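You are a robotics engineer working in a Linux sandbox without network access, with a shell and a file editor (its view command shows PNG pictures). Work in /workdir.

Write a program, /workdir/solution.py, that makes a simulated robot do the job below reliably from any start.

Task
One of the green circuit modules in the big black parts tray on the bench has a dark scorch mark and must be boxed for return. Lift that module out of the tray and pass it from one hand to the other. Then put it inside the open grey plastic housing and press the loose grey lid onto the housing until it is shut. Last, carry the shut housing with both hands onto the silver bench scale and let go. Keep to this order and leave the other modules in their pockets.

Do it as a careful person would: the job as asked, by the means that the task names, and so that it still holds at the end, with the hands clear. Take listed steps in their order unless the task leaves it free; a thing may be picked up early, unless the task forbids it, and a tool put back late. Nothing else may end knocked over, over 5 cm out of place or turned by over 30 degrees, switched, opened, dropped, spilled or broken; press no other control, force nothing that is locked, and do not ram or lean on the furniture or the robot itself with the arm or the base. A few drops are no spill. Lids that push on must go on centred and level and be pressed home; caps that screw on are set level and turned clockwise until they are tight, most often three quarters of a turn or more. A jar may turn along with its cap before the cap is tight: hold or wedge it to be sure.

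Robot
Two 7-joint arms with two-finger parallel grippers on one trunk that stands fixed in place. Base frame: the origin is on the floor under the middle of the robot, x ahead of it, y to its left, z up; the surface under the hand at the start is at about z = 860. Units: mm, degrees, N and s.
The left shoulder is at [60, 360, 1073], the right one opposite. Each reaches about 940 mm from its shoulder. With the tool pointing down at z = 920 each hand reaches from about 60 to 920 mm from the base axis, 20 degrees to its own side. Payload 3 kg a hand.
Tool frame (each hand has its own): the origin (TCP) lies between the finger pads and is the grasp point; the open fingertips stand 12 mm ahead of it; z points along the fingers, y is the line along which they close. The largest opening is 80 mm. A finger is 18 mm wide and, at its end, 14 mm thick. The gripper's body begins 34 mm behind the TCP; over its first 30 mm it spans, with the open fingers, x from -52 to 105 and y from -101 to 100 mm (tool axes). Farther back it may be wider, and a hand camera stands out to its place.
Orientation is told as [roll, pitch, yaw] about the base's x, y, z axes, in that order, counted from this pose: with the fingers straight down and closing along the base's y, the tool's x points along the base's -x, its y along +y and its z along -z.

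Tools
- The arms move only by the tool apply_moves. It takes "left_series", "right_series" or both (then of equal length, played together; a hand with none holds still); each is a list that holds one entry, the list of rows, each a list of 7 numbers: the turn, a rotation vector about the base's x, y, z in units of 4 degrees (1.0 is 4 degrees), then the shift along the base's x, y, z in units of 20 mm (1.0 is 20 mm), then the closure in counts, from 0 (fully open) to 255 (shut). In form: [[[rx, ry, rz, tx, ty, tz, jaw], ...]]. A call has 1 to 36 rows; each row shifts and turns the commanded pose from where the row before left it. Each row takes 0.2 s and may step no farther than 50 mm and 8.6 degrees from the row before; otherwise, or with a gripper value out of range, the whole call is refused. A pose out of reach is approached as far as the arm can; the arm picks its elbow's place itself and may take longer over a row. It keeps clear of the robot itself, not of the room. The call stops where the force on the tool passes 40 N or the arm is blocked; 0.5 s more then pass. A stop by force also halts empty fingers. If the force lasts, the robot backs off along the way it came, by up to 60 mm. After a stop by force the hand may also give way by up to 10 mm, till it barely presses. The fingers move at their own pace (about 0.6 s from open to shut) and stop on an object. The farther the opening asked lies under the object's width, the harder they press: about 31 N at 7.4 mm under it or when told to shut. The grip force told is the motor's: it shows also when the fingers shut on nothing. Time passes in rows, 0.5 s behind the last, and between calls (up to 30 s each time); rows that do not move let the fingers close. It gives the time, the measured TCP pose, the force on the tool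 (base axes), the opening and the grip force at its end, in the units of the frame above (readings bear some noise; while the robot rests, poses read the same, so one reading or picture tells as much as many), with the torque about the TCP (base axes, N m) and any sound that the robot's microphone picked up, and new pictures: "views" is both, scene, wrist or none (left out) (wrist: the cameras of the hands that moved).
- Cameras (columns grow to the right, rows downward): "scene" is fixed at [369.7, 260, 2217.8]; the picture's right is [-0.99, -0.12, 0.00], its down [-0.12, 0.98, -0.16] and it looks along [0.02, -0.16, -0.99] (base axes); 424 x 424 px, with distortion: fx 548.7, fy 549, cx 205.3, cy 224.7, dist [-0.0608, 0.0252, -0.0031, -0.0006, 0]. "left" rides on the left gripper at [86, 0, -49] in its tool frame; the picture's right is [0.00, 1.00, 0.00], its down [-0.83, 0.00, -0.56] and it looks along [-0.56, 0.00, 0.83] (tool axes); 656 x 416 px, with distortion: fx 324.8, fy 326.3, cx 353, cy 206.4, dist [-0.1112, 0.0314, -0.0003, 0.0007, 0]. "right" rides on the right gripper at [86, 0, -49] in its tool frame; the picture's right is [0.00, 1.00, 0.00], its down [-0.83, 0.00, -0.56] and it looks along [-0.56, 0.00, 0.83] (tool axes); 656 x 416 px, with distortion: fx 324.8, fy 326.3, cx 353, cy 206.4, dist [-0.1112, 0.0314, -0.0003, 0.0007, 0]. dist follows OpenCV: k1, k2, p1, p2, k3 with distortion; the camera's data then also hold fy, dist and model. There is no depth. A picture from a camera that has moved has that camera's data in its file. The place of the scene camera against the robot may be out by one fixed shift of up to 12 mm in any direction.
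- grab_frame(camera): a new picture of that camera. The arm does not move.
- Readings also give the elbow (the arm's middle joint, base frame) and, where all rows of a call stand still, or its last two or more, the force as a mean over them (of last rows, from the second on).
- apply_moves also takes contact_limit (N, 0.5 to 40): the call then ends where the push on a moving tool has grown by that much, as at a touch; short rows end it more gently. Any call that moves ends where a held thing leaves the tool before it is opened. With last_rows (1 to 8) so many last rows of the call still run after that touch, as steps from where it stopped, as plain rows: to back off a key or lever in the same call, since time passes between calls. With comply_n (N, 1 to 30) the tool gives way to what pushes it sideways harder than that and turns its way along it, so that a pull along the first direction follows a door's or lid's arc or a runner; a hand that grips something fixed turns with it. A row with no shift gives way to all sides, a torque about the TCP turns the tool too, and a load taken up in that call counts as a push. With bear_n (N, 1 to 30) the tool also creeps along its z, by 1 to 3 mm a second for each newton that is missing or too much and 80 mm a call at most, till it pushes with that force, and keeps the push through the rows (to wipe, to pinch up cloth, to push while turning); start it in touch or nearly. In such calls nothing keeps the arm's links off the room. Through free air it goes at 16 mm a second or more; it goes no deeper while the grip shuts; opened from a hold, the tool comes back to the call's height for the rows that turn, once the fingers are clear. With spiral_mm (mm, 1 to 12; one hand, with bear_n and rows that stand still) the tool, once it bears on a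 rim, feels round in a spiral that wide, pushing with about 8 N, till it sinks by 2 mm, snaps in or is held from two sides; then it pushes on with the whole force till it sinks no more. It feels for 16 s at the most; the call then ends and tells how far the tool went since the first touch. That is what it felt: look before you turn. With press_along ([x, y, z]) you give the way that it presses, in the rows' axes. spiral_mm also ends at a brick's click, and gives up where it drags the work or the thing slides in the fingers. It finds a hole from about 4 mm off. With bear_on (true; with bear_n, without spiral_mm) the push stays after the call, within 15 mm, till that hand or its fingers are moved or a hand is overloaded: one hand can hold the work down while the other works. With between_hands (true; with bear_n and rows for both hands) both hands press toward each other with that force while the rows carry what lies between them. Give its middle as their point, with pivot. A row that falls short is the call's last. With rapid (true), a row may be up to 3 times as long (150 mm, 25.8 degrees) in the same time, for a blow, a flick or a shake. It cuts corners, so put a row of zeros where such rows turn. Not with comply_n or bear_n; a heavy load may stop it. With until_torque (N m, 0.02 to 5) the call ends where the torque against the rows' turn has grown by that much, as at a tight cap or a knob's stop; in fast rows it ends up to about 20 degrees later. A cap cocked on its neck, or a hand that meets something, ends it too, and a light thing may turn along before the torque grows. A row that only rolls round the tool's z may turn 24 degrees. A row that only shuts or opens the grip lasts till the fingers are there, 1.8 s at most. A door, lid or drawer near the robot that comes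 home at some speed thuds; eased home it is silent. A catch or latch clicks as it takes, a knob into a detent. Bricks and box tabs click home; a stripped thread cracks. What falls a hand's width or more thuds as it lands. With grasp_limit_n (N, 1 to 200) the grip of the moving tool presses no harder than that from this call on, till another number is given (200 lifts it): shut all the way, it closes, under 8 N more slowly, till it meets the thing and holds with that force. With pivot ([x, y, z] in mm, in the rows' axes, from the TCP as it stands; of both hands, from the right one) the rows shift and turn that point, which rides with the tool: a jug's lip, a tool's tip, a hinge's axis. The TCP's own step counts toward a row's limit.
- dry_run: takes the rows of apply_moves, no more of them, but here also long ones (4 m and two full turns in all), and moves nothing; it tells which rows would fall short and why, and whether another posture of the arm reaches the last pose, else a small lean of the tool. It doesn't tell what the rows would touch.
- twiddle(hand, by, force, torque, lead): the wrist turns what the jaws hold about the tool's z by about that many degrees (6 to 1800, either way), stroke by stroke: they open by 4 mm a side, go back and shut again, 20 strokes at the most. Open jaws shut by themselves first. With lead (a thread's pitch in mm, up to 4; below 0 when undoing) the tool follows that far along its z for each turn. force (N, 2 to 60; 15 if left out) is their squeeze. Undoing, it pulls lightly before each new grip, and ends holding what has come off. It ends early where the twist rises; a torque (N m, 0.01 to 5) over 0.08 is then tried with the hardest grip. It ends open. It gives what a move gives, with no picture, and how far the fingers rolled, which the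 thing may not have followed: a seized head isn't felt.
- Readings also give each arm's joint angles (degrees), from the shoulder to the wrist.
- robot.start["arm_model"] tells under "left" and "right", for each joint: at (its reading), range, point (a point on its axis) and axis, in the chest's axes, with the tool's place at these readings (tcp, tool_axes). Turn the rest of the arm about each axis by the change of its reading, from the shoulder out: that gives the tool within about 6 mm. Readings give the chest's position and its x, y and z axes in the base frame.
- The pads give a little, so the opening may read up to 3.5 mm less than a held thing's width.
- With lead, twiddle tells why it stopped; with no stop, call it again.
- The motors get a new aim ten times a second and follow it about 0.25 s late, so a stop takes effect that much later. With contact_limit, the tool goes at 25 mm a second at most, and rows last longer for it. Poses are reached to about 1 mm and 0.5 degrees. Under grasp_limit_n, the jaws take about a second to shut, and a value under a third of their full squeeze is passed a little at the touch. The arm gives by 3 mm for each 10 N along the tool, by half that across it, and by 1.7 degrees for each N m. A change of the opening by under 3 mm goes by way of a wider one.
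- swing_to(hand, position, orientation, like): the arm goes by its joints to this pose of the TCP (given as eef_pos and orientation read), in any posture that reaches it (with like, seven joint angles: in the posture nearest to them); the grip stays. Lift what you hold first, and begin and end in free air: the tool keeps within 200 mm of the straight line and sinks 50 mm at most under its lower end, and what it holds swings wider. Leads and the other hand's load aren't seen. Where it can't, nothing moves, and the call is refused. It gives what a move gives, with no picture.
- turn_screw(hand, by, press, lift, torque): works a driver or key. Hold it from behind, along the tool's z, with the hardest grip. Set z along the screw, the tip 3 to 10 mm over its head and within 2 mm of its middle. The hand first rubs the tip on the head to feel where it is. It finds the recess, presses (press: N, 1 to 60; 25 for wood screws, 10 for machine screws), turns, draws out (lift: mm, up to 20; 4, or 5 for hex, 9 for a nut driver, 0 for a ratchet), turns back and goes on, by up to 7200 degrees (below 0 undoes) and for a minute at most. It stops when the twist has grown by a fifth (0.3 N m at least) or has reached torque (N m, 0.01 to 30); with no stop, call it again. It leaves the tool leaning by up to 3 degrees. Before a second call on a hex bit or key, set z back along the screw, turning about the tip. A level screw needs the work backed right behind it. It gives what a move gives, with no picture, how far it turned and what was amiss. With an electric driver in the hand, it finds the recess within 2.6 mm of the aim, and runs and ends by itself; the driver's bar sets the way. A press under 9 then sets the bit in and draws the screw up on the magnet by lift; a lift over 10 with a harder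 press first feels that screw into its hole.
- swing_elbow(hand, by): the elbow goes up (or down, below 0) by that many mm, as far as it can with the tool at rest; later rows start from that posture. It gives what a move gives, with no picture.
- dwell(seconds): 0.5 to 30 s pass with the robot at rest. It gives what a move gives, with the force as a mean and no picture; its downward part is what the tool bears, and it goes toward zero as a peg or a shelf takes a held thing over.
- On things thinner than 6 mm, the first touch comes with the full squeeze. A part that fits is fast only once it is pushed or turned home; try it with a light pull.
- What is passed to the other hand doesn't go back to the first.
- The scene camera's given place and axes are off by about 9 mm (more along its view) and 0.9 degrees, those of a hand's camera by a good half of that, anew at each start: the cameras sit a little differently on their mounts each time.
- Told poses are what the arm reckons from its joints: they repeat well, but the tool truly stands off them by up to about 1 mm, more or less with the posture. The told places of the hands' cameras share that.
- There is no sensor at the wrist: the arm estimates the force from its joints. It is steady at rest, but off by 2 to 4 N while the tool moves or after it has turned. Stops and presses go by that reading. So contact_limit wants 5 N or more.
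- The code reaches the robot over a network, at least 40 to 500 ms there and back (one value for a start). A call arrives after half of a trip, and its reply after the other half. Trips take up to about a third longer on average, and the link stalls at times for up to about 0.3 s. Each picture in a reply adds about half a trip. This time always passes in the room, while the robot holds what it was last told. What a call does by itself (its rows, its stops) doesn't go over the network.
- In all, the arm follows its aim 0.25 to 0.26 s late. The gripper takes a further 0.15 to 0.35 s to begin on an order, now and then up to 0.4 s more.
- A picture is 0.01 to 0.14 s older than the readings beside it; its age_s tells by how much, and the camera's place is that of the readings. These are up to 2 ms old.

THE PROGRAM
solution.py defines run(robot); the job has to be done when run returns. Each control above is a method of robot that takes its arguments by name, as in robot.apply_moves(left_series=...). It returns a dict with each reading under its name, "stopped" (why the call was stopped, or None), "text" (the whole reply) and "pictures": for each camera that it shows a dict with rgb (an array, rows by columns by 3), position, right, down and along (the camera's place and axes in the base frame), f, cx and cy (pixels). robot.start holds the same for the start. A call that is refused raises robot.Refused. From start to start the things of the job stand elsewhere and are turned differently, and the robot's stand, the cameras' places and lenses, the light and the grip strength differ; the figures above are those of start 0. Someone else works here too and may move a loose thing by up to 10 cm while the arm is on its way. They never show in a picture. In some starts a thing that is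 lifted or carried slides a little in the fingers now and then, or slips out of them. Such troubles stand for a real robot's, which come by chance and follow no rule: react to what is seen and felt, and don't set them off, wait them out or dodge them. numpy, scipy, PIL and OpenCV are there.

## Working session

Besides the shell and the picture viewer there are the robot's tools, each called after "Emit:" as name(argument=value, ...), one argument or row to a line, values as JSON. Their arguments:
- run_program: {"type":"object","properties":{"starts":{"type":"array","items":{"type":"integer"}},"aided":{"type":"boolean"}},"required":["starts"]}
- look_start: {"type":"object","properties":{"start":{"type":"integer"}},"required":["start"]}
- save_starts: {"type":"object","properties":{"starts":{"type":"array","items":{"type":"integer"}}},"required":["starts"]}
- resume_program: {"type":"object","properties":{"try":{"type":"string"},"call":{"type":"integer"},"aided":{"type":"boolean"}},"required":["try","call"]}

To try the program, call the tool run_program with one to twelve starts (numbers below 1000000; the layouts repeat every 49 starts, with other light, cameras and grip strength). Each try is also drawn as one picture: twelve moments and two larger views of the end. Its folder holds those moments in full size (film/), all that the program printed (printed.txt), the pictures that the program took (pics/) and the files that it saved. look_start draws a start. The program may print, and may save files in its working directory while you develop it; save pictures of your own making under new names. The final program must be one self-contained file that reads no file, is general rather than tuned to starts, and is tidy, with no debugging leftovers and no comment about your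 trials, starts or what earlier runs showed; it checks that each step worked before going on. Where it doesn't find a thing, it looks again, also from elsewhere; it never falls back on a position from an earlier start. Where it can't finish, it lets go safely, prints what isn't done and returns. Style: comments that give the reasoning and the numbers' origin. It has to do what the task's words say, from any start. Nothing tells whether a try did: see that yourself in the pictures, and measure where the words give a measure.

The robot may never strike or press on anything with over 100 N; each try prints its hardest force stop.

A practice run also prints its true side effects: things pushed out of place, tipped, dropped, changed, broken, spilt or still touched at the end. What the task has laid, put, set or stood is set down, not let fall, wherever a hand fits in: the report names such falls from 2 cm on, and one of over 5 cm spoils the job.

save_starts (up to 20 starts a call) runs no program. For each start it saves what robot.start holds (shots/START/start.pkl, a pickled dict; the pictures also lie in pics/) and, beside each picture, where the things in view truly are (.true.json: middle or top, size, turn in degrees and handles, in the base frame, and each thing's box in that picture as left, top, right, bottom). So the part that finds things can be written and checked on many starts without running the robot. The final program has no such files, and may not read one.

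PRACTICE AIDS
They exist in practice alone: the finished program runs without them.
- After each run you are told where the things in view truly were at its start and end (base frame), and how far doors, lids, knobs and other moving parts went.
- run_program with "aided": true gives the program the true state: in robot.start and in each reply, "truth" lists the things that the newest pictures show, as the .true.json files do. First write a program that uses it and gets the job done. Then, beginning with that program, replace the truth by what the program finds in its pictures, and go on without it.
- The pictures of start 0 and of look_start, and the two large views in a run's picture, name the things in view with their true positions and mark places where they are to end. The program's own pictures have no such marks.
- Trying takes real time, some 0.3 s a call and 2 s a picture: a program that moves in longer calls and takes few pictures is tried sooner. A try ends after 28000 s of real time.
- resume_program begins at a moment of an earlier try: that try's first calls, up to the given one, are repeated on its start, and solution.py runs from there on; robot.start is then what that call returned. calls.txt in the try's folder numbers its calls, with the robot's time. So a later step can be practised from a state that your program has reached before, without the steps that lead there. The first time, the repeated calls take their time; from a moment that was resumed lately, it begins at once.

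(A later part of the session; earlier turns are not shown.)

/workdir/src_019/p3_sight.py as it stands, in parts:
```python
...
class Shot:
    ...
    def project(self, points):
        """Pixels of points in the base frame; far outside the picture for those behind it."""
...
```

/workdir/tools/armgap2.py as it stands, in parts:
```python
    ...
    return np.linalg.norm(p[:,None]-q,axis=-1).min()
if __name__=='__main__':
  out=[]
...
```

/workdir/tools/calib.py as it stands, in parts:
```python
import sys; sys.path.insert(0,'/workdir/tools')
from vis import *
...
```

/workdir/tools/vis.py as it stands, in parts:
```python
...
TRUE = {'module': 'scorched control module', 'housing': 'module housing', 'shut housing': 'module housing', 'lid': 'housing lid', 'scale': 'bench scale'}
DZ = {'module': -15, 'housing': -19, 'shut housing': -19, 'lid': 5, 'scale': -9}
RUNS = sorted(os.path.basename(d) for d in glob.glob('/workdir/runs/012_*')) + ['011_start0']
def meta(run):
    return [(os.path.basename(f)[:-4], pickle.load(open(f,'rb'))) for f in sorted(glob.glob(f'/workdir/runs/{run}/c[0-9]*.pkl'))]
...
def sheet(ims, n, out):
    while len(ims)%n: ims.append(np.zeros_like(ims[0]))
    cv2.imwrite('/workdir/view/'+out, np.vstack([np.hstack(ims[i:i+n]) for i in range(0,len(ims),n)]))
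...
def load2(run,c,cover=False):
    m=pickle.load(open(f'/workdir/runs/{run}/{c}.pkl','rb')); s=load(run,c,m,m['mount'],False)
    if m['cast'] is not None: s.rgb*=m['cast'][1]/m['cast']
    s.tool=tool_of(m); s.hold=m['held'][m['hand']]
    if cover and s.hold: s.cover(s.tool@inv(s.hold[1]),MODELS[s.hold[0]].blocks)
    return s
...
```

Emit:
run_program(
  starts=[185,186,188,189,190,191,192,193,195,196,197,198],
  aided=true,
)

```text
start 185: the program ran to its end; ended at 256 s after 90 calls; force stops 0; side effects: mod was dropped, not set down; scorched control module was let fall 5 cm into its place; picture: runs/023_start185/film.png
truly, at the start (base frame, mm): scorched control module middle [684.0, 95.0, 924.0], turned 0.0 degrees; module housing middle [446.0, 10.0, 879.0], turned 180.0 degrees; bench scale middle [421.0, 275.0, 869.0], turned -104.0 degrees; control module middle [684.0, -226.0, 924.0], turned 0.0 degrees; housing lid middle [450.0, -180.0, 913.0], turned -90.0 degrees; green test button middle [645.0, 417.0, 921.0], slid to -0.0 (shut 0.0, open 4.0); control module middle [684.0, -385.0, 924.0], turned 0.0 degrees; yellow lot label middle [602.0, 120.0, 906.0], turned -90.0 degrees; duct tape middle [430.0, -180.0, 884.0], turned -90.0 degrees; control module middle [786.0, -385.0, 924.0], turned 0.0 degrees; bench scale tare button middle [324.0, 243.0, 879.0], slid to -0.0 (shut 0.0, open 2.0); control module middle [787.0, -65.0, 924.0], turned 0.0 degrees; tester lid middle [796.0, 495.0, 963.0], turned to 0.0 degrees (shut 0.0, open 100.0); control module middle [891.0, -226.0, 924.0], turned 0.0 degrees; tester power switch middle [645.0, 575.0, 927.0], turned to 0.0 degrees (shut 0.0, open 90.0); sprung test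 probes middle [785.0, 494.0, 935.0], slid to -0.0 (shut 0.0, open 5.0)
truly, at the end (base frame, mm): scorched control module middle [674.0, 88.0, 939.0], turned -22.0 degrees; module housing middle [446.0, 10.0, 879.0], turned 180.0 degrees; bench scale middle [421.0, 275.0, 869.0], turned -104.0 degrees; housing lid middle [444.0, 18.0, 903.0], turned -155.0 degrees; yellow lot label middle [602.0, 120.0, 906.0], turned -90.0 degrees; tester power switch middle [645.0, 575.0, 927.0], turned to 0.0 degrees (shut 0.0, open 90.0); bench scale tare button middle [324.0, 243.0, 879.0], slid to -0.0 (shut 0.0, open 2.0); green test button middle [645.0, 417.0, 921.0], slid to -0.0 (shut 0.0, open 4.0); duct tape middle [430.0, -180.0, 884.0], turned -90.0 degrees; control module middle [787.0, -65.0, 924.0], turned 0.0 degrees; control module middle [684.0, -226.0, 924.0], turned 0.0 degrees; tester lid middle [796.0, 495.0, 963.0], turned to 0.0 degrees (shut 0.0, open 100.0); sprung test probes middle [785.0, 494.0, 935.0], slid to -0.0 (shut 0.0, open 5.0); control module middle [890.0, 94.0, 924.0], turned 0.0 degrees
truly, parts that move: green test button slides from 0 (shut) to 4 (open) mm: -0 at the start, -0 to -0 on the way, -0 at the end; bench scale tare button slides from 0 (shut) to 2 (open) mm: -0 at the start, -0 to -0 on the way, -0 at the end; tester lid turns from 0 (shut) to 100 (open) degrees: 0 at the start, 0 to 0 on the way, 0 at the end; tester power switch turns from 0 (shut) to 90 (open) degrees: 0 at the start, 0 to 0 on the way, 0 at the end; sprung test probes slides from 0 (shut) to 5 (open) mm: -0 at the start, -0 to -0 on the way, -0 at the end; right bench drawer slides from 0 (shut) to 220 (open) mm: 0 at the start, 0 to 0 on the way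, 0 at the end

start 186: the program ran to its end; ended at 25 s after 15 calls; force stops 0; side effects: none; picture: runs/023_start186/film.png
truly, at the start (base frame, mm): scorched control module middle [637.0, 220.0, 924.0], turned 0.0 degrees; module housing middle [457.0, 185.0, 879.0], turned 86.0 degrees; bench scale middle [382.0, 444.0, 869.0], turned -5.0 degrees; control module middle [637.0, -101.0, 924.0], turned 0.0 degrees; housing lid middle [450.0, -130.0, 913.0], turned -90.0 degrees; green test button middle [645.0, 467.0, 921.0], slid to -0.0 (shut 0.0, open 4.0); duct tape middle [430.0, -130.0, 884.0], turned -90.0 degrees; tester power switch middle [645.0, 625.0, 927.0], turned to 0.0 degrees (shut 0.0, open 90.0); bench scale tare button middle [430.0, 354.0, 879.0], slid to -0.0 (shut 0.0, open 2.0); control module middle [637.0, -260.0, 924.0], turned 0.0 degrees; control module middle [740.0, 60.0, 924.0], turned 0.0 degrees; control module middle [739.0, -260.0, 924.0], turned 0.0 degrees; control module middle [844.0, -101.0, 924.0], turned 0.0 degrees; yellow lot label middle [555.0, 245.0, 906.0], turned -90.0 degrees; tester lid middle [796.0, 545.0, 963.0], turned to 0.0 degrees (shut 0.0, open 100.0); bench parts tray middle [843.0, -20.0, 912.0], turned 0.0 degrees
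truly, at the end (base frame, mm): scorched control module middle [637.0, 220.0, 924.0], turned 0.0 degrees; module housing middle [457.0, 185.0, 879.0], turned 86.0 degrees; bench scale middle [382.0, 444.0, 869.0], turned -5.0 degrees; yellow lot label middle [555.0, 245.0, 906.0], turned -90.0 degrees; bench scale tare button middle [430.0, 354.0, 879.0], slid to -0.0 (shut 0.0, open 2.0); housing lid middle [450.0, -130.0, 913.0], turned -90.0 degrees; control module middle [740.0, 60.0, 924.0], turned 0.0 degrees; duct tape middle [430.0, -130.0, 884.0], turned -90.0 degrees; green test button middle [645.0, 467.0, 921.0], slid to -0.0 (shut 0.0, open 4.0); control module middle [637.0, -260.0, 924.0], turned 0.0 degrees; control module middle [637.0, -101.0, 924.0], turned 0.0 degrees; control module middle [843.0, 219.0, 924.0], turned 0.0 degrees; control module middle [739.0, -260.0, 924.0], turned 0.0 degrees
truly, parts that move: green test button slides from 0 (shut) to 4 (open) mm: -0 at the start, -0 to -0 on the way, -0 at the end; tester power switch turns from 0 (shut) to 90 (open) degrees: 0 at the start, 0 to 0 on the way, 0 at the end; bench scale tare button slides from 0 (shut) to 2 (open) mm: -0 at the start, -0 to -0 on the way, -0 at the end; tester lid turns from 0 (shut) to 100 (open) degrees: 0 at the start, 0 to 0 on the way, 0 at the end; sprung test probes slides from 0 (shut) to 5 (open) mm: -0 at the start, -0 to -0 on the way, -0 at the end; right bench drawer slides from 0 (shut) to 220 (open) mm: 0 at the start, 0 to 0 on the way, 0 at the end
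 _run(_P)
         ~~~~^^^^
  File "solution.py", line 1636, in _run
    job.get_bearings(); front = job.along_tray()[0]
    ~~~~~~~~~~~~~~~~^^
  File "solution.py", line 1598, in wrapped
    t = time.process_time(); r = fn(*a, **k); after(a, r, time.process_time() - t); return r
                                 ~~^^^^^^^^^
  File "solution.py", line 1147, in get_bearings
    self.cameras[hand].mount = find_mount([shot for shot in shots if shot], housing)
                               ~~~~~~~~~~^^^^^^^^^^^^^^^^^^^^^^^^^^^^^^^^^^^^^^^^^^^
  File "solution.py", line 740, in find_mount
    raise Setback('the views of the housing disagree')
<run_path>.Setback: the views of the housing disagree

start 188: the program ran to its end; ended at 258 s after 93 calls; force stops 0; side effects: mod was dropped, not set down; scorched control module was let fall 6 cm into its place; picture: runs/023_start188/film.png
truly, at the start (base frame, mm): scorched control module middle [772.0, 220.0, 924.0], turned 0.0 degrees; module housing middle [406.0, 67.0, 879.0], turned 153.0 degrees; bench scale middle [496.0, 483.0, 869.0], turned 106.0 degrees; housing lid middle [500.0, -130.0, 913.0], turned -90.0 degrees; control module middle [772.0, -101.0, 924.0], turned 0.0 degrees; duct tape middle [480.0, -130.0, 884.0], turned -90.0 degrees; control module middle [772.0, -260.0, 924.0], turned 0.0 degrees; control module middle [875.0, 60.0, 924.0], turned 0.0 degrees; yellow lot label middle [690.0, 245.0, 906.0], turned -90.0 degrees; green test button middle [695.0, 467.0, 921.0], slid to -0.0 (shut 0.0, open 4.0); control module middle [874.0, -260.0, 924.0], turned 0.0 degrees; bench scale tare button middle [564.0, 559.0, 879.0], slid to -0.0 (shut 0.0, open 2.0); control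 module middle [979.0, -101.0, 924.0], turned 0.0 degrees
truly, at the end (base frame, mm): scorched control module middle [764.0, 204.0, 940.0], turned -17.0 degrees; module housing middle [406.0, 67.0, 879.0], turned 153.0 degrees; bench scale middle [496.0, 483.0, 869.0], turned 106.0 degrees; housing lid middle [479.0, 143.0, 886.0], turned 135.0 degrees; bench scale tare button middle [564.0, 559.0, 879.0], slid to -0.0 (shut 0.0, open 2.0); yellow lot label middle [690.0, 245.0, 906.0], turned -90.0 degrees; green test button middle [695.0, 467.0, 921.0], slid to -0.0 (shut 0.0, open 4.0); tester power switch middle [695.0, 625.0, 927.0], turned to 0.0 degrees (shut 0.0, open 90.0); duct tape middle [480.0, -130.0, 884.0], turned -90.0 degrees; control module middle [772.0, -101.0, 924.0], turned 0.0 degrees
truly, parts that move: green test button slides from 0 (shut) to 4 (open) mm: -0 at the start, -0 to -0 on the way, -0 at the end; bench scale tare button slides from 0 (shut) to 2 (open) mm: -0 at the start, -0 to -0 on the way, -0 at the end; right bench drawer slides from 0 (shut) to 220 (open) mm: 0 at the start, 0 to 0 on the way, 0 at the end; tester power switch turns from 0 (shut) to 90 (open) degrees: 0 at the start, 0 to 0 on the way, 0 at the end; tester lid turns from 0 (shut) to 100 (open) degrees: 0 at the start, 0 to 0 on the way, 0 at the end; sprung test probes slides from 0 (shut) to 5 (open) mm: -0 at the start, -0 to -0 on the way, -0 at the end

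start 189: the program ran to its end; ended at 205 s after 92 calls; force stops 0; side effects: scorched control module was let fall 4 cm into its place; picture: runs/023_start189/film.png
truly, at the start (base frame, mm): scorched control module middle [656.0, 170.0, 924.0], turned 0.0 degrees; module housing middle [468.0, 46.0, 879.0], turned 22.0 degrees; bench scale middle [408.0, 528.0, 869.0], turned 63.0 degrees; housing lid middle [450.0, -180.0, 913.0], turned -90.0 degrees; duct tape middle [430.0, -180.0, 884.0], turned -90.0 degrees; control module middle [656.0, -151.0, 924.0], turned 0.0 degrees; yellow lot label middle [574.0, 195.0, 906.0], turned -90.0 degrees; control module middle [759.0, 10.0, 924.0], turned 0.0 degrees; green test button middle [645.0, 417.0, 921.0], slid to -0.0 (shut 0.0, open 4.0); control module middle [656.0, -310.0, 924.0], turned 0.0 degrees; bench scale tare button middle [510.0, 538.0, 879.0], slid to -0.0 (shut 0.0, open 2.0); tester power switch middle [645.0, 575.0, 927.0], turned to 0.0 degrees (shut 0.0, open 90.0); control module middle [758.0, -310.0, 924.0], turned 0.0 degrees; control module middle [863.0, -151.0, 924.0], turned 0.0 degrees
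truly, at the end (base frame, mm): scorched control module middle [636.0, 172.0, 945.0], turned -40.0 degrees; module housing middle [468.0, 46.0, 879.0], turned 22.0 degrees; bench scale middle [408.0, 528.0, 869.0], turned 63.0 degrees; yellow lot label middle [574.0, 195.0, 906.0], turned -90.0 degrees; housing lid middle [413.0, -43.0, 885.0], turned -126.0 degrees; bench scale tare button middle [510.0, 538.0, 879.0], slid to -0.0 (shut 0.0, open 2.0); tester power switch middle [645.0, 575.0, 927.0], turned to 0.0 degrees (shut 0.0, open 90.0); green test button middle [645.0, 417.0, 921.0], slid to -0.0 (shut 0.0, open 4.0); duct tape middle [430.0, -180.0, 884.0], turned -90.0 degrees; control module middle [759.0, 10.0, 924.0], turned 0.0 degrees; control module middle [656.0, -151.0, 924.0], turned 0.0 degrees; tester lid middle [796.0, 495.0, 963.0], turned to 0.0 degrees (shut 0.0, open 100.0); sprung test probes middle [784.0, 495.0, 935.0], slid to -0.0 (shut 0.0, open 5.0); control module middle [862.0, 169.0, 924.0], turned 0.0 degrees
truly, parts that move: green test button slides from 0 (shut) to 4 (open) mm: -0 at the start, -0 to -0 on the way, -0 at the end; bench scale tare button slides from 0 (shut) to 2 (open) mm: -0 at the start, -0 to -0 on the way, -0 at the end; tester power switch turns from 0 (shut) to 90 (open) degrees: 0 at the start, 0 to 0 on the way, 0 at the end; tester lid turns from 0 (shut) to 100 (open) degrees: 0 at the start, 0 to 0 on the way, 0 at the end; sprung test probes slides from 0 (shut) to 5 (open) mm: -0 at the start, -0 to -0 on the way, -0 at the end

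start 190: the program ran to its end; ended at 216 s after 90 calls; force stops 0; side effects: scorched control module was let fall 5 cm into its place; picture: runs/023_start190/film.png
truly, at the start (base frame, mm): scorched control module middle [734.0, 93.0, 924.0], turned 0.0 degrees; module housing middle [519.0, 152.0, 879.0], turned -127.0 degrees; bench scale middle [513.0, 433.0, 869.0], turned 40.0 degrees; housing lid middle [500.0, -180.0, 913.0], turned -90.0 degrees; control module middle [734.0, -228.0, 924.0], turned 0.0 degrees; green test button middle [695.0, 417.0, 921.0], slid to -0.0 (shut 0.0, open 4.0); bench scale tare button middle [610.0, 402.0, 879.0], slid to -0.0 (shut 0.0, open 2.0); duct tape middle [480.0, -180.0, 884.0], turned -90.0 degrees; control module middle [837.0, -67.0, 924.0], turned 0.0 degrees; tester power switch middle [695.0, 575.0, 927.0], turned to 0.0 degrees (shut 0.0, open 90.0); yellow lot label middle [652.0, 118.0, 906.0], turned -90.0 degrees; control module middle [734.0, -387.0, 924.0], turned 0.0 degrees; tester lid middle [846.0, 495.0, 963.0], turned to 0.0 degrees (shut 0.0, open 100.0); sprung test probes middle [835.0, 494.0, 935.0], slid to -0.0 (shut 0.0, open 5.0); control module middle [941.0, -228.0, 924.0], turned 0.0 degrees; control module middle [836.0, -387.0, 924.0], turned 0.0 degrees
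truly, at the end (base frame, mm): scorched control module middle [713.0, 80.0, 941.0], turned -7.0 degrees; module housing middle [519.0, 152.0, 879.0], turned -127.0 degrees; bench scale middle [513.0, 433.0, 869.0], turned 40.0 degrees; housing lid middle [486.0, -18.0, 865.0], turned -105.0 degrees; yellow lot label middle [652.0, 118.0, 906.0], turned -90.0 degrees; duct tape middle [480.0, -180.0, 884.0], turned -90.0 degrees; bench scale tare button middle [610.0, 402.0, 879.0], slid to -0.0 (shut 0.0, open 2.0); tester power switch middle [695.0, 575.0, 927.0], turned to 0.0 degrees (shut 0.0, open 90.0); green test button middle [695.0, 417.0, 921.0], slid to -0.0 (shut 0.0, open 4.0); control module middle [837.0, -67.0, 924.0], turned 0.0 degrees; control module middle [734.0, -228.0, 924.0], turned 0.0 degrees
truly, parts that move: green test button slides from 0 (shut) to 4 (open) mm: -0 at the start, -0 to -0 on the way, -0 at the end; bench scale tare button slides from 0 (shut) to 2 (open) mm: -0 at the start, -0 to -0 on the way, -0 at the end; tester power switch turns from 0 (shut) to 90 (open) degrees: 0 at the start, 0 to 0 on the way, 0 at the end; tester lid turns from 0 (shut) to 100 (open) degrees: 0 at the start, 0 to 0 on the way, 0 at the end; sprung test probes slides from 0 (shut) to 5 (open) mm: -0 at the start, -0 to -0 on the way, -0 at the end; right bench drawer slides from 0 (shut) to 220 (open) mm: 0 at the start, 0 to 0 on the way, 0 at the end

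start 191: the program ran to its end; ended at 272 s after 92 calls; force stops 0; side effects: mod was dropped, not set down; scorched control module was let fall 5 cm into its place; picture: runs/023_start191/film.png
truly, at the start (base frame, mm): scorched control module middle [734.0, 194.0, 924.0], turned 0.0 degrees; module housing middle [531.0, 119.0, 879.0], turned 31.0 degrees; bench scale middle [482.0, 397.0, 869.0], turned 83.0 degrees; green test button middle [695.0, 417.0, 921.0], slid to -0.0 (shut 0.0, open 4.0); bench scale tare button middle [574.0, 441.0, 879.0], slid to -0.0 (shut 0.0, open 2.0); yellow lot label middle [652.0, 219.0, 906.0], turned -90.0 degrees; housing lid middle [500.0, -180.0, 913.0], turned -90.0 degrees; control module middle [734.0, -127.0, 924.0], turned 0.0 degrees; tester power switch middle [695.0, 575.0, 927.0], turned to 0.0 degrees (shut 0.0, open 90.0); duct tape middle [480.0, -180.0, 884.0], turned -90.0 degrees; tester lid middle [846.0, 495.0, 963.0], turned to 0.0 degrees (shut 0.0, open 100.0); sprung test probes middle [834.0, 495.0, 935.0], slid to -0.0 (shut 0.0, open 5.0); control module middle [734.0, -286.0, 924.0], turned 0.0 degrees; control module middle [837.0, 34.0, 924.0], turned 0.0 degrees; control module middle [836.0, -286.0, 924.0], turned 0.0 degrees
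truly, at the end (base frame, mm): scorched control module middle [704.0, 165.0, 948.0], turned -31.0 degrees; module housing middle [531.0, 119.0, 879.0], turned 31.0 degrees; bench scale middle [482.0, 397.0, 869.0], turned 83.0 degrees; housing lid middle [506.0, 14.0, 885.0], turned -121.0 degrees; yellow lot label middle [652.0, 219.0, 906.0], turned -90.0 degrees; bench scale tare button middle [574.0, 441.0, 879.0], slid to -0.0 (shut 0.0, open 2.0); duct tape middle [480.0, -180.0, 884.0], turned -90.0 degrees; tester power switch middle [695.0, 575.0, 927.0], turned to 0.0 degrees (shut 0.0, open 90.0); control module middle [734.0, -127.0, 924.0], turned 0.0 degrees; green test button middle [695.0, 417.0, 921.0], slid to -0.0 (shut 0.0, open 4.0); control module middle [837.0, 34.0, 924.0], turned 0.0 degrees
truly, parts that move: green test button slides from 0 (shut) to 4 (open) mm: -0 at the start, -0 to -0 on the way, -0 at the end; bench scale tare button slides from 0 (shut) to 2 (open) mm: -0 at the start, -0 to -0 on the way, -0 at the end; tester power switch turns from 0 (shut) to 90 (open) degrees: 0 at the start, 0 to 0 on the way, 0 at the end; tester lid turns from 0 (shut) to 100 (open) degrees: 0 at the start, 0 to 0 on the way, 0 at the end; sprung test probes slides from 0 (shut) to 5 (open) mm: -0 at the start, -0 to -0 on the way, -0 at the end; right bench drawer slides from 0 (shut) to 220 (open) mm: 0 at the start, 0 to 0 on the way, 0 at the end

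start 192: the program ran to its end; ended at 205 s after 90 calls; force stops 0; side effects: scorched control module was let fall 5 cm into its place; picture: runs/023_start192/film.png
truly, at the start (base frame, mm): scorched control module middle [663.0, 170.0, 924.0], turned 0.0 degrees; module housing middle [417.0, 140.0, 879.0], turned -95.0 degrees; bench scale middle [412.0, 454.0, 869.0], turned -89.0 degrees; control module middle [663.0, -151.0, 924.0], turned 0.0 degrees; control module middle [766.0, 10.0, 924.0], turned 0.0 degrees; housing lid middle [400.0, -180.0, 913.0], turned -90.0 degrees; green test button middle [595.0, 417.0, 921.0], slid to -0.0 (shut 0.0, open 4.0); control module middle [663.0, -310.0, 924.0], turned 0.0 degrees; duct tape middle [380.0, -180.0, 884.0], turned -90.0 degrees; tester lid middle [746.0, 495.0, 963.0], turned to 0.0 degrees (shut 0.0, open 100.0); tester power switch middle [595.0, 575.0, 927.0], turned to 0.0 degrees (shut 0.0, open 90.0); yellow lot label middle [581.0, 195.0, 906.0], turned -90.0 degrees; sprung test probes middle [735.0, 494.0, 935.0], slid to -0.0 (shut 0.0, open 5.0); control module middle [870.0, -151.0, 924.0], turned 0.0 degrees; control module middle [765.0, -310.0, 924.0], turned 0.0 degrees; bench parts tray middle [869.0, -70.0, 912.0], turned 0.0 degrees
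truly, at the end (base frame, mm): scorched control module middle [622.0, 156.0, 951.0], turned -49.0 degrees; module housing middle [417.0, 140.0, 879.0], turned -95.0 degrees; bench scale middle [412.0, 454.0, 869.0], turned -89.0 degrees; housing lid middle [364.0, 59.0, 885.0], turned -107.0 degrees; tester power switch middle [595.0, 575.0, 927.0], turned to 0.0 degrees (shut 0.0, open 90.0); yellow lot label middle [581.0, 195.0, 906.0], turned -90.0 degrees; green test button middle [595.0, 417.0, 921.0], slid to -0.0 (shut 0.0, open 4.0); bench scale tare button middle [327.0, 398.0, 879.0], slid to -0.0 (shut 0.0, open 2.0); tester lid middle [746.0, 495.0, 963.0], turned to 0.0 degrees (shut 0.0, open 100.0); sprung test probes middle [735.0, 494.0, 935.0], slid to -0.0 (shut 0.0, open 5.0); duct tape middle [380.0, -180.0, 884.0], turned -90.0 degrees; control module middle [766.0, 10.0, 924.0], turned 0.0 degrees
truly, parts that move: green test button slides from 0 (shut) to 4 (open) mm: -0 at the start, -0 to -0 on the way, -0 at the end; tester lid turns from 0 (shut) to 100 (open) degrees: 0 at the start, 0 to 0 on the way, 0 at the end; tester power switch turns from 0 (shut) to 90 (open) degrees: 0 at the start, 0 to 0 on the way, 0 at the end; sprung test probes slides from 0 (shut) to 5 (open) mm: -0 at the start, -0 to -0 on the way, -0 at the end; bench scale tare button slides from 0 (shut) to 2 (open) mm: -0 at the start, -0 to -0 on the way, -0 at the end

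start 193: the program ran to its end; ended at 222 s after 88 calls; force stops 0; side effects: mod was dropped, not set down; scorched control module was let fall 5 cm into its place; picture: runs/023_start193/film.png
truly, at the start (base frame, mm): scorched control module middle [643.0, 170.0, 924.0], turned 0.0 degrees; module housing middle [454.0, 116.0, 879.0], turned -63.0 degrees; bench scale middle [375.0, 347.0, 869.0], turned 12.0 degrees; green test button middle [645.0, 417.0, 921.0], slid to -0.0 (shut 0.0, open 4.0); bench scale tare button middle [447.0, 275.0, 879.0], slid to -0.0 (shut 0.0, open 2.0); yellow lot label middle [561.0, 195.0, 906.0], turned -90.0 degrees; control module middle [643.0, -151.0, 924.0], turned 0.0 degrees; tester power switch middle [645.0, 575.0, 927.0], turned to 0.0 degrees (shut 0.0, open 90.0); control module middle [746.0, 10.0, 924.0], turned 0.0 degrees; housing lid middle [450.0, -180.0, 913.0], turned -90.0 degrees; control module middle [643.0, -310.0, 924.0], turned 0.0 degrees; tester lid middle [796.0, 495.0, 963.0], turned to 0.0 degrees (shut 0.0, open 100.0); sprung test probes middle [785.0, 494.0, 935.0], slid to -0.0 (shut 0.0, open 5.0); control module middle [850.0, -151.0, 924.0], turned 0.0 degrees; control module middle [745.0, -310.0, 924.0], turned 0.0 degrees; duct tape middle [430.0, -180.0, 884.0], turned -90.0 degrees
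truly, at the end (base frame, mm): scorched control module middle [615.0, 146.0, 947.0], turned -38.0 degrees; module housing middle [454.0, 116.0, 879.0], turned -63.0 degrees; bench scale middle [375.0, 347.0, 869.0], turned 12.0 degrees; housing lid middle [465.0, -96.0, 889.0], turned -100.0 degrees; duct tape middle [430.0, -180.0, 884.0], turned -90.0 degrees; tester power switch middle [645.0, 575.0, 927.0], turned to 0.0 degrees (shut 0.0, open 90.0); control module middle [643.0, -151.0, 924.0], turned 0.0 degrees; green test button middle [645.0, 417.0, 921.0], slid to -0.0 (shut 0.0, open 4.0); bench scale tare button middle [447.0, 275.0, 879.0], slid to -0.0 (shut 0.0, open 2.0); yellow lot label middle [561.0, 195.0, 906.0], turned -90.0 degrees; control module middle [643.0, -310.0, 924.0], turned 0.0 degrees; control module middle [746.0, 10.0, 924.0], turned 0.0 degrees; right bench drawer middle [412.0, -170.0, 693.0], slid to 0.0 (shut 0.0, open 220.0); tester lid middle [796.0, 495.0, 963.0], turned to 0.0 degrees (shut 0.0, open 100.0); sprung test probes middle [785.0, 494.0, 935.0], slid to -0.0 (shut 0.0, open 5.0); control module middle [745.0, -310.0, 924.0], turned 0.0 degrees
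truly, parts that move: green test button slides from 0 (shut) to 4 (open) mm: -0 at the start, -0 to -0 on the way, -0 at the end; bench scale tare button slides from 0 (shut) to 2 (open) mm: -0 at the start, -0 to -0 on the way, -0 at the end; tester power switch turns from 0 (shut) to 90 (open) degrees: 0 at the start, 0 to 0 on the way, 0 at the end; tester lid turns from 0 (shut) to 100 (open) degrees: 0 at the start, 0 to 0 on the way, 0 at the end; sprung test probes slides from 0 (shut) to 5 (open) mm: -0 at the start, -0 to -0 on the way, -0 at the end; right bench drawer slides from 0 (shut) to 220 (open) mm: 0 at the start, 0 to 0 on the way, 0 at the end

start 195: the program ran to its end; ended at 234 s after 90 calls; force stops 0; side effects: mod was dropped, not set down; scorched control module was let fall 11 cm into its place; picture: runs/023_start195/film.png
truly, at the start (base frame, mm): scorched control module middle [582.0, 170.0, 924.0], turned 0.0 degrees; module housing middle [357.0, 76.0, 879.0], turned 36.0 degrees; bench scale middle [390.0, 441.0, 869.0], turned 92.0 degrees; control module middle [582.0, -151.0, 924.0], turned 0.0 degrees; control module middle [685.0, 10.0, 924.0], turned 0.0 degrees; yellow lot label middle [500.0, 195.0, 906.0], turned -90.0 degrees; green test button middle [595.0, 417.0, 921.0], slid to -0.0 (shut 0.0, open 4.0); bench scale tare button middle [474.0, 498.0, 879.0], slid to -0.0 (shut 0.0, open 2.0); housing lid middle [400.0, -180.0, 913.0], turned -90.0 degrees; control module middle [789.0, -151.0, 924.0], turned 0.0 degrees; bench parts tray middle [788.0, -70.0, 912.0], turned 0.0 degrees; tester power switch middle [595.0, 575.0, 927.0], turned to 0.0 degrees (shut 0.0, open 90.0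); control module middle [582.0, -310.0, 924.0], turned 0.0 degrees; duct tape middle [380.0, -180.0, 884.0], turned -90.0 degrees; control module middle [684.0, -310.0, 924.0], turned 0.0 degrees; tester lid middle [746.0, 495.0, 963.0], turned to 0.0 degrees (shut 0.0, open 100.0)
truly, at the end (base frame, mm): scorched control module middle [411.0, 125.0, 881.0], turned -126.0 degrees; module housing middle [349.0, 65.0, 879.0], turned 31.0 degrees; bench scale middle [390.0, 441.0, 869.0], turned 92.0 degrees; housing lid middle [267.0, 155.0, 885.0], turned -154.0 degrees; yellow lot label middle [500.0, 195.0, 906.0], turned -90.0 degrees; bench scale tare button middle [474.0, 498.0, 879.0], slid to -0.0 (shut 0.0, open 2.0); tester power switch middle [595.0, 575.0, 927.0], turned to 0.0 degrees (shut 0.0, open 90.0); green test button middle [595.0, 417.0, 921.0], slid to -0.0 (shut 0.0, open 4.0); tester lid middle [746.0, 495.0, 963.0], turned to 0.0 degrees (shut 0.0, open 100.0); sprung test probes middle [734.0, 495.0, 935.0], slid to -0.0 (shut 0.0, open 5.0); duct tape middle [380.0, -180.0, 884.0], turned -90.0 degrees; control module middle [685.0, 10.0, 924.0], turned 0.0 degrees; control module middle [582.0, -151.0, 924.0], turned 0.0 degrees
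truly, parts that move: green test button slides from 0 (shut) to 4 (open) mm: -0 at the start, -0 to -0 on the way, -0 at the end; bench scale tare button slides from 0 (shut) to 2 (open) mm: -0 at the start, -0 to -0 on the way, -0 at the end; tester power switch turns from 0 (shut) to 90 (open) degrees: 0 at the start, 0 to 0 on the way, 0 at the end; tester lid turns from 0 (shut) to 100 (open) degrees: 0 at the start, 0 to 0 on the way, 0 at the end; sprung test probes slides from 0 (shut) to 5 (open) mm: -0 at the start, -0 to -0 on the way, -0 at the end; right bench drawer slides from 0 (shut) to 220 (open) mm: 0 at the start, 0 to 0 on the way, 0 at the end

start 196: the program ran to its end; ended at 247 s after 90 calls; force stops 0; side effects: scorched control module was let fall 3 cm into its place; picture: runs/023_start196/film.png
truly, at the start (base frame, mm): scorched control module middle [684.0, 54.0, 924.0], turned 0.0 degrees; module housing middle [433.0, -11.0, 879.0], turned 92.0 degrees; bench scale middle [409.0, 260.0, 869.0], turned 21.0 degrees; housing lid middle [450.0, -230.0, 913.0], turned -90.0 degrees; green test button middle [645.0, 367.0, 921.0], slid to -0.0 (shut 0.0, open 4.0); duct tape middle [430.0, -230.0, 884.0], turned -90.0 degrees; bench scale tare button middle [491.0, 200.0, 879.0], slid to -0.0 (shut 0.0, open 2.0); control module middle [684.0, -267.0, 924.0], turned 0.0 degrees; tester power switch middle [645.0, 525.0, 927.0], turned to 0.0 degrees (shut 0.0, open 90.0); yellow lot label middle [602.0, 79.0, 906.0], turned -90.0 degrees; tester lid middle [796.0, 445.0, 963.0], turned to 0.0 degrees (shut 0.0, open 100.0); sprung test probes middle [784.0, 445.0, 935.0], slid to -0.0 (shut 0.0, open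 5.0); control module middle [684.0, -426.0, 924.0], turned 0.0 degrees; control module middle [787.0, -106.0, 924.0], turned 0.0 degrees; control module middle [786.0, -426.0, 924.0], turned 0.0 degrees; right bench drawer middle [412.0, -220.0, 693.0], slid to 0.0 (shut 0.0, open 220.0)
truly, at the end (base frame, mm): scorched control module middle [656.0, 49.0, 947.0], turned -39.0 degrees; module housing middle [433.0, -11.0, 879.0], turned 92.0 degrees; bench scale middle [409.0, 260.0, 869.0], turned 21.0 degrees; housing lid middle [405.0, -104.0, 884.0], turned -104.0 degrees; yellow lot label middle [602.0, 79.0, 906.0], turned -90.0 degrees; bench scale tare button middle [491.0, 200.0, 879.0], slid to -0.0 (shut 0.0, open 2.0); tester power switch middle [645.0, 525.0, 927.0], turned to 0.0 degrees (shut 0.0, open 90.0); duct tape middle [430.0, -230.0, 884.0], turned -90.0 degrees; green test button middle [645.0, 367.0, 921.0], slid to -0.0 (shut 0.0, open 4.0); tester lid middle [796.0, 445.0, 963.0], turned to 0.0 degrees (shut 0.0, open 100.0); sprung test probes middle [784.0, 445.0, 935.0], slid to -0.0 (shut 0.0, open 5.0); control module middle [684.0, -267.0, 924.0], turned 0.0 degrees; control module middle [787.0, -106.0, 924.0], turned 0.0 degrees
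truly, parts that move: green test button slides from 0 (shut) to 4 (open) mm: -0 at the start, -0 to -0 on the way, -0 at the end; bench scale tare button slides from 0 (shut) to 2 (open) mm: -0 at the start, -0 to -0 on the way, -0 at the end; tester power switch turns from 0 (shut) to 90 (open) degrees: 0 at the start, 0 to 0 on the way, 0 at the end; tester lid turns from 0 (shut) to 100 (open) degrees: 0 at the start, 0 to 0 on the way, 0 at the end; sprung test probes slides from 0 (shut) to 5 (open) mm: -0 at the start, -0 to -0 on the way, -0 at the end; right bench drawer slides from 0 (shut) to 220 (open) mm: 0 at the start, 0 to 0 on the way, 0 at the end

start 197: the program ran to its end; ended at 264 s after 91 calls; force stops 0; side effects: mod was dropped, not set down; scorched control module was let fall 5 cm into its place; picture: runs/023_start197/film.png
truly, at the start (base frame, mm): scorched control module middle [834.0, 37.0, 924.0], turned 0.0 degrees; module housing middle [518.0, -77.0, 879.0], turned 164.0 degrees; bench scale middle [594.0, 249.0, 869.0], turned 33.0 degrees; housing lid middle [600.0, -230.0, 913.0], turned -90.0 degrees; duct tape middle [580.0, -230.0, 884.0], turned -90.0 degrees; bench scale tare button middle [687.0, 207.0, 879.0], slid to -0.0 (shut 0.0, open 2.0); control module middle [834.0, -284.0, 924.0], turned 0.0 degrees; yellow lot label middle [752.0, 62.0, 906.0], turned -90.0 degrees; green test button middle [795.0, 367.0, 921.0], slid to -0.0 (shut 0.0, open 4.0); control module middle [834.0, -443.0, 924.0], turned 0.0 degrees
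truly, at the end (base frame, mm): scorched control module middle [809.0, 34.0, 946.0], turned -38.0 degrees; module housing middle [518.0, -77.0, 879.0], turned 164.0 degrees; bench scale middle [594.0, 249.0, 869.0], turned 33.0 degrees; housing lid middle [586.0, -162.0, 909.0], turned -111.0 degrees; duct tape middle [580.0, -230.0, 884.0], turned -90.0 degrees; yellow lot label middle [752.0, 62.0, 906.0], turned -90.0 degrees; control module middle [834.0, -284.0, 924.0], turned 0.0 degrees; bench scale tare button middle [687.0, 207.0, 879.0], slid to -0.0 (shut 0.0, open 2.0); control module middle [937.0, -123.0, 924.0], turned 0.0 degrees; tester power switch middle [795.0, 525.0, 927.0], turned to 0.0 degrees (shut 0.0, open 90.0)
truly, parts that move: bench scale tare button slides from 0 (shut) to 2 (open) mm: -0 at the start, -0 to -0 on the way, -0 at the end; green test button slides from 0 (shut) to 4 (open) mm: -0 at the start, -0 to -0 on the way, -0 at the end; right bench drawer slides from 0 (shut) to 220 (open) mm: 0 at the start, 0 to 0 on the way, 0 at the end; tester lid turns from 0 (shut) to 100 (open) degrees: 0 at the start, 0 to 0 on the way, 0 at the end; sprung test probes slides from 0 (shut) to 5 (open) mm: -0 at the start, -0 to -0 on the way, -0 at the end; tester power switch turns from 0 (shut) to 90 (open) degrees: 0 at the start, 0 to 0 on the way, 0 at the end

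start 198: the program ran to its end; ended at 247 s after 90 calls; force stops 0; side effects: none; picture: runs/023_start198/film.png
truly, at the start (base frame, mm): scorched control module middle [684.0, 102.0, 924.0], turned 0.0 degrees; module housing middle [388.0, 31.0, 879.0], turned -12.0 degrees; bench scale middle [381.0, 318.0, 869.0], turned -172.0 degrees; green test button middle [645.0, 417.0, 921.0], slid to -0.0 (shut 0.0, open 4.0); housing lid middle [450.0, -180.0, 913.0], turned -90.0 degrees; control module middle [684.0, -219.0, 924.0], turned 0.0 degrees; duct tape middle [430.0, -180.0, 884.0], turned -90.0 degrees; tester power switch middle [645.0, 575.0, 927.0], turned to 0.0 degrees (shut 0.0, open 90.0); tester lid middle [796.0, 495.0, 963.0], turned to 0.0 degrees (shut 0.0, open 100.0); sprung test probes middle [784.0, 495.0, 935.0], slid to -0.0 (shut 0.0, open 5.0); control module middle [684.0, -378.0, 924.0], turned 0.0 degrees; yellow lot label middle [602.0, 127.0, 906.0], turned -90.0 degrees; bench scale tare button middle [314.0, 395.0, 879.0], slid to -0.0 (shut 0.0, open 2.0); control module middle [787.0, -58.0, 924.0], turned 0.0 degrees; control module middle [786.0, -378.0, 924.0], turned 0.0 degrees; control module middle [891.0, -219.0, 924.0], turned 0.0 degrees
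truly, at the end (base frame, mm): scorched control module middle [649.0, 90.0, 949.0], turned -47.0 degrees; module housing middle [388.0, 31.0, 879.0], turned -12.0 degrees; bench scale middle [381.0, 318.0, 869.0], turned -172.0 degrees; housing lid middle [448.0, -13.0, 892.0], turned -142.0 degrees; yellow lot label middle [602.0, 127.0, 906.0], turned -90.0 degrees; bench scale tare button middle [314.0, 395.0, 879.0], slid to -0.0 (shut 0.0, open 2.0); tester power switch middle [645.0, 575.0, 927.0], turned to 0.0 degrees (shut 0.0, open 90.0); duct tape middle [430.0, -180.0, 884.0], turned -90.0 degrees; green test button middle [645.0, 417.0, 921.0], slid to -0.0 (shut 0.0, open 4.0); control module middle [787.0, -58.0, 924.0], turned 0.0 degrees; control module middle [684.0, -219.0, 924.0], turned 0.0 degrees; tester lid middle [796.0, 495.0, 963.0], turned to 0.0 degrees (shut 0.0, open 100.0); sprung test probes middle [784.0, 495.0, 935.0], slid to -0.0 (shut 0.0, open 5.0)
truly, parts that move: green test button slides from 0 (shut) to 4 (open) mm: -0 at the start, -0 to -0 on the way, -0 at the end; tester power switch turns from 0 (shut) to 90 (open) degrees: 0 at the start, 0 to 0 on the way, 0 at the end; tester lid turns from 0 (shut) to 100 (open) degrees: 0 at the start, 0 to 0 on the way, 0 at the end; sprung test probes slides from 0 (shut) to 5 (open) mm: -0 at the start, -0 to -0 on the way, -0 at the end; bench scale tare button slides from 0 (shut) to 2 (open) mm: -0 at the start, -0 to -0 on the way, -0 at the end; right bench drawer slides from 0 (shut) to 220 (open) mm: 0 at the start, 0 to 0 on the way, 0 at the end
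```

```bash
cd /workdir && rm -f view/*.png; cat > tools/drops.py <<'E'
import sys; sys.path.insert(0,'/workdir/tools')
from vis import *
def cases(pattern='023_*'):
    for run in sorted(os.path.basename(d) for d in glob.glob('/workdir/runs/'+pattern)):
        ms=[(c,m) for c,m in meta(run) if m['where'].startswith('round_')]
        for hand,name in (('left','module'),('right','lid')):
            cs=[(c,m) for c,m in ms if m['hand']==hand]
            if cs:
                t=[x for c,m in cs for x in m['truth'] if x['name']==TRUE[name]]
                yield run,name,[c for c,m in cs],(t[0] if t else None),cs[0][1]['at'][name]
if __name__=='__main__':
    ims={'module':[],'lid':[]}
    for run,name,cs,t,at in cases():
        s=load2(run,cs[0]); u=s.project(np.array(t['centre'],float)).astype(int)
        x=np.clip(u[0]-160,0,336); y=np.clip(u[1]-130,0,156); im=np.clip(s.rgb[y:y+260,x:x+320,::-1],0,255).astype(np.uint8).copy()
        cv2.putText(im,f"{run[-3:]} tilt {t['tilt']} n{len(cs)} off {np.linalg.norm((at[:3,3]-t['centre'])[:2]):.0f}",(4,14),0,.5,(0,0,255),1); ims[name].append(im)
    sheet(ims['module']+[np.zeros_like(im)]+ims['lid'],4,'a.png')
E
python3 tools/drops.py
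```

```text
Traceback (most recent call last):
  File "/workdir/tools/drops.py", line 15, in <module>
    x=np.clip(u[0]-160,0,336); y=np.clip(u[1]-130,0,156); im=np.clip(s.rgb[y:y+260,x:x+320,::-1],0,255).astype(np.uint8).copy()
                                         ~^^^
IndexError: index 1 is out of bounds for axis 0 with size 1
```

View /workdir/view/a.png

```text
The path /workdir/view/a.png does not exist. Please provide a valid path.
```

```bash
cd /workdir && sed -i "s/u=s.project(np.array(t\['centre'\],float)).astype(int)/u=s.project(np.array([t['centre']],float))[0].astype(int)/" tools/drops.py && python3 tools/drops.py
```

```text
(no output)
```

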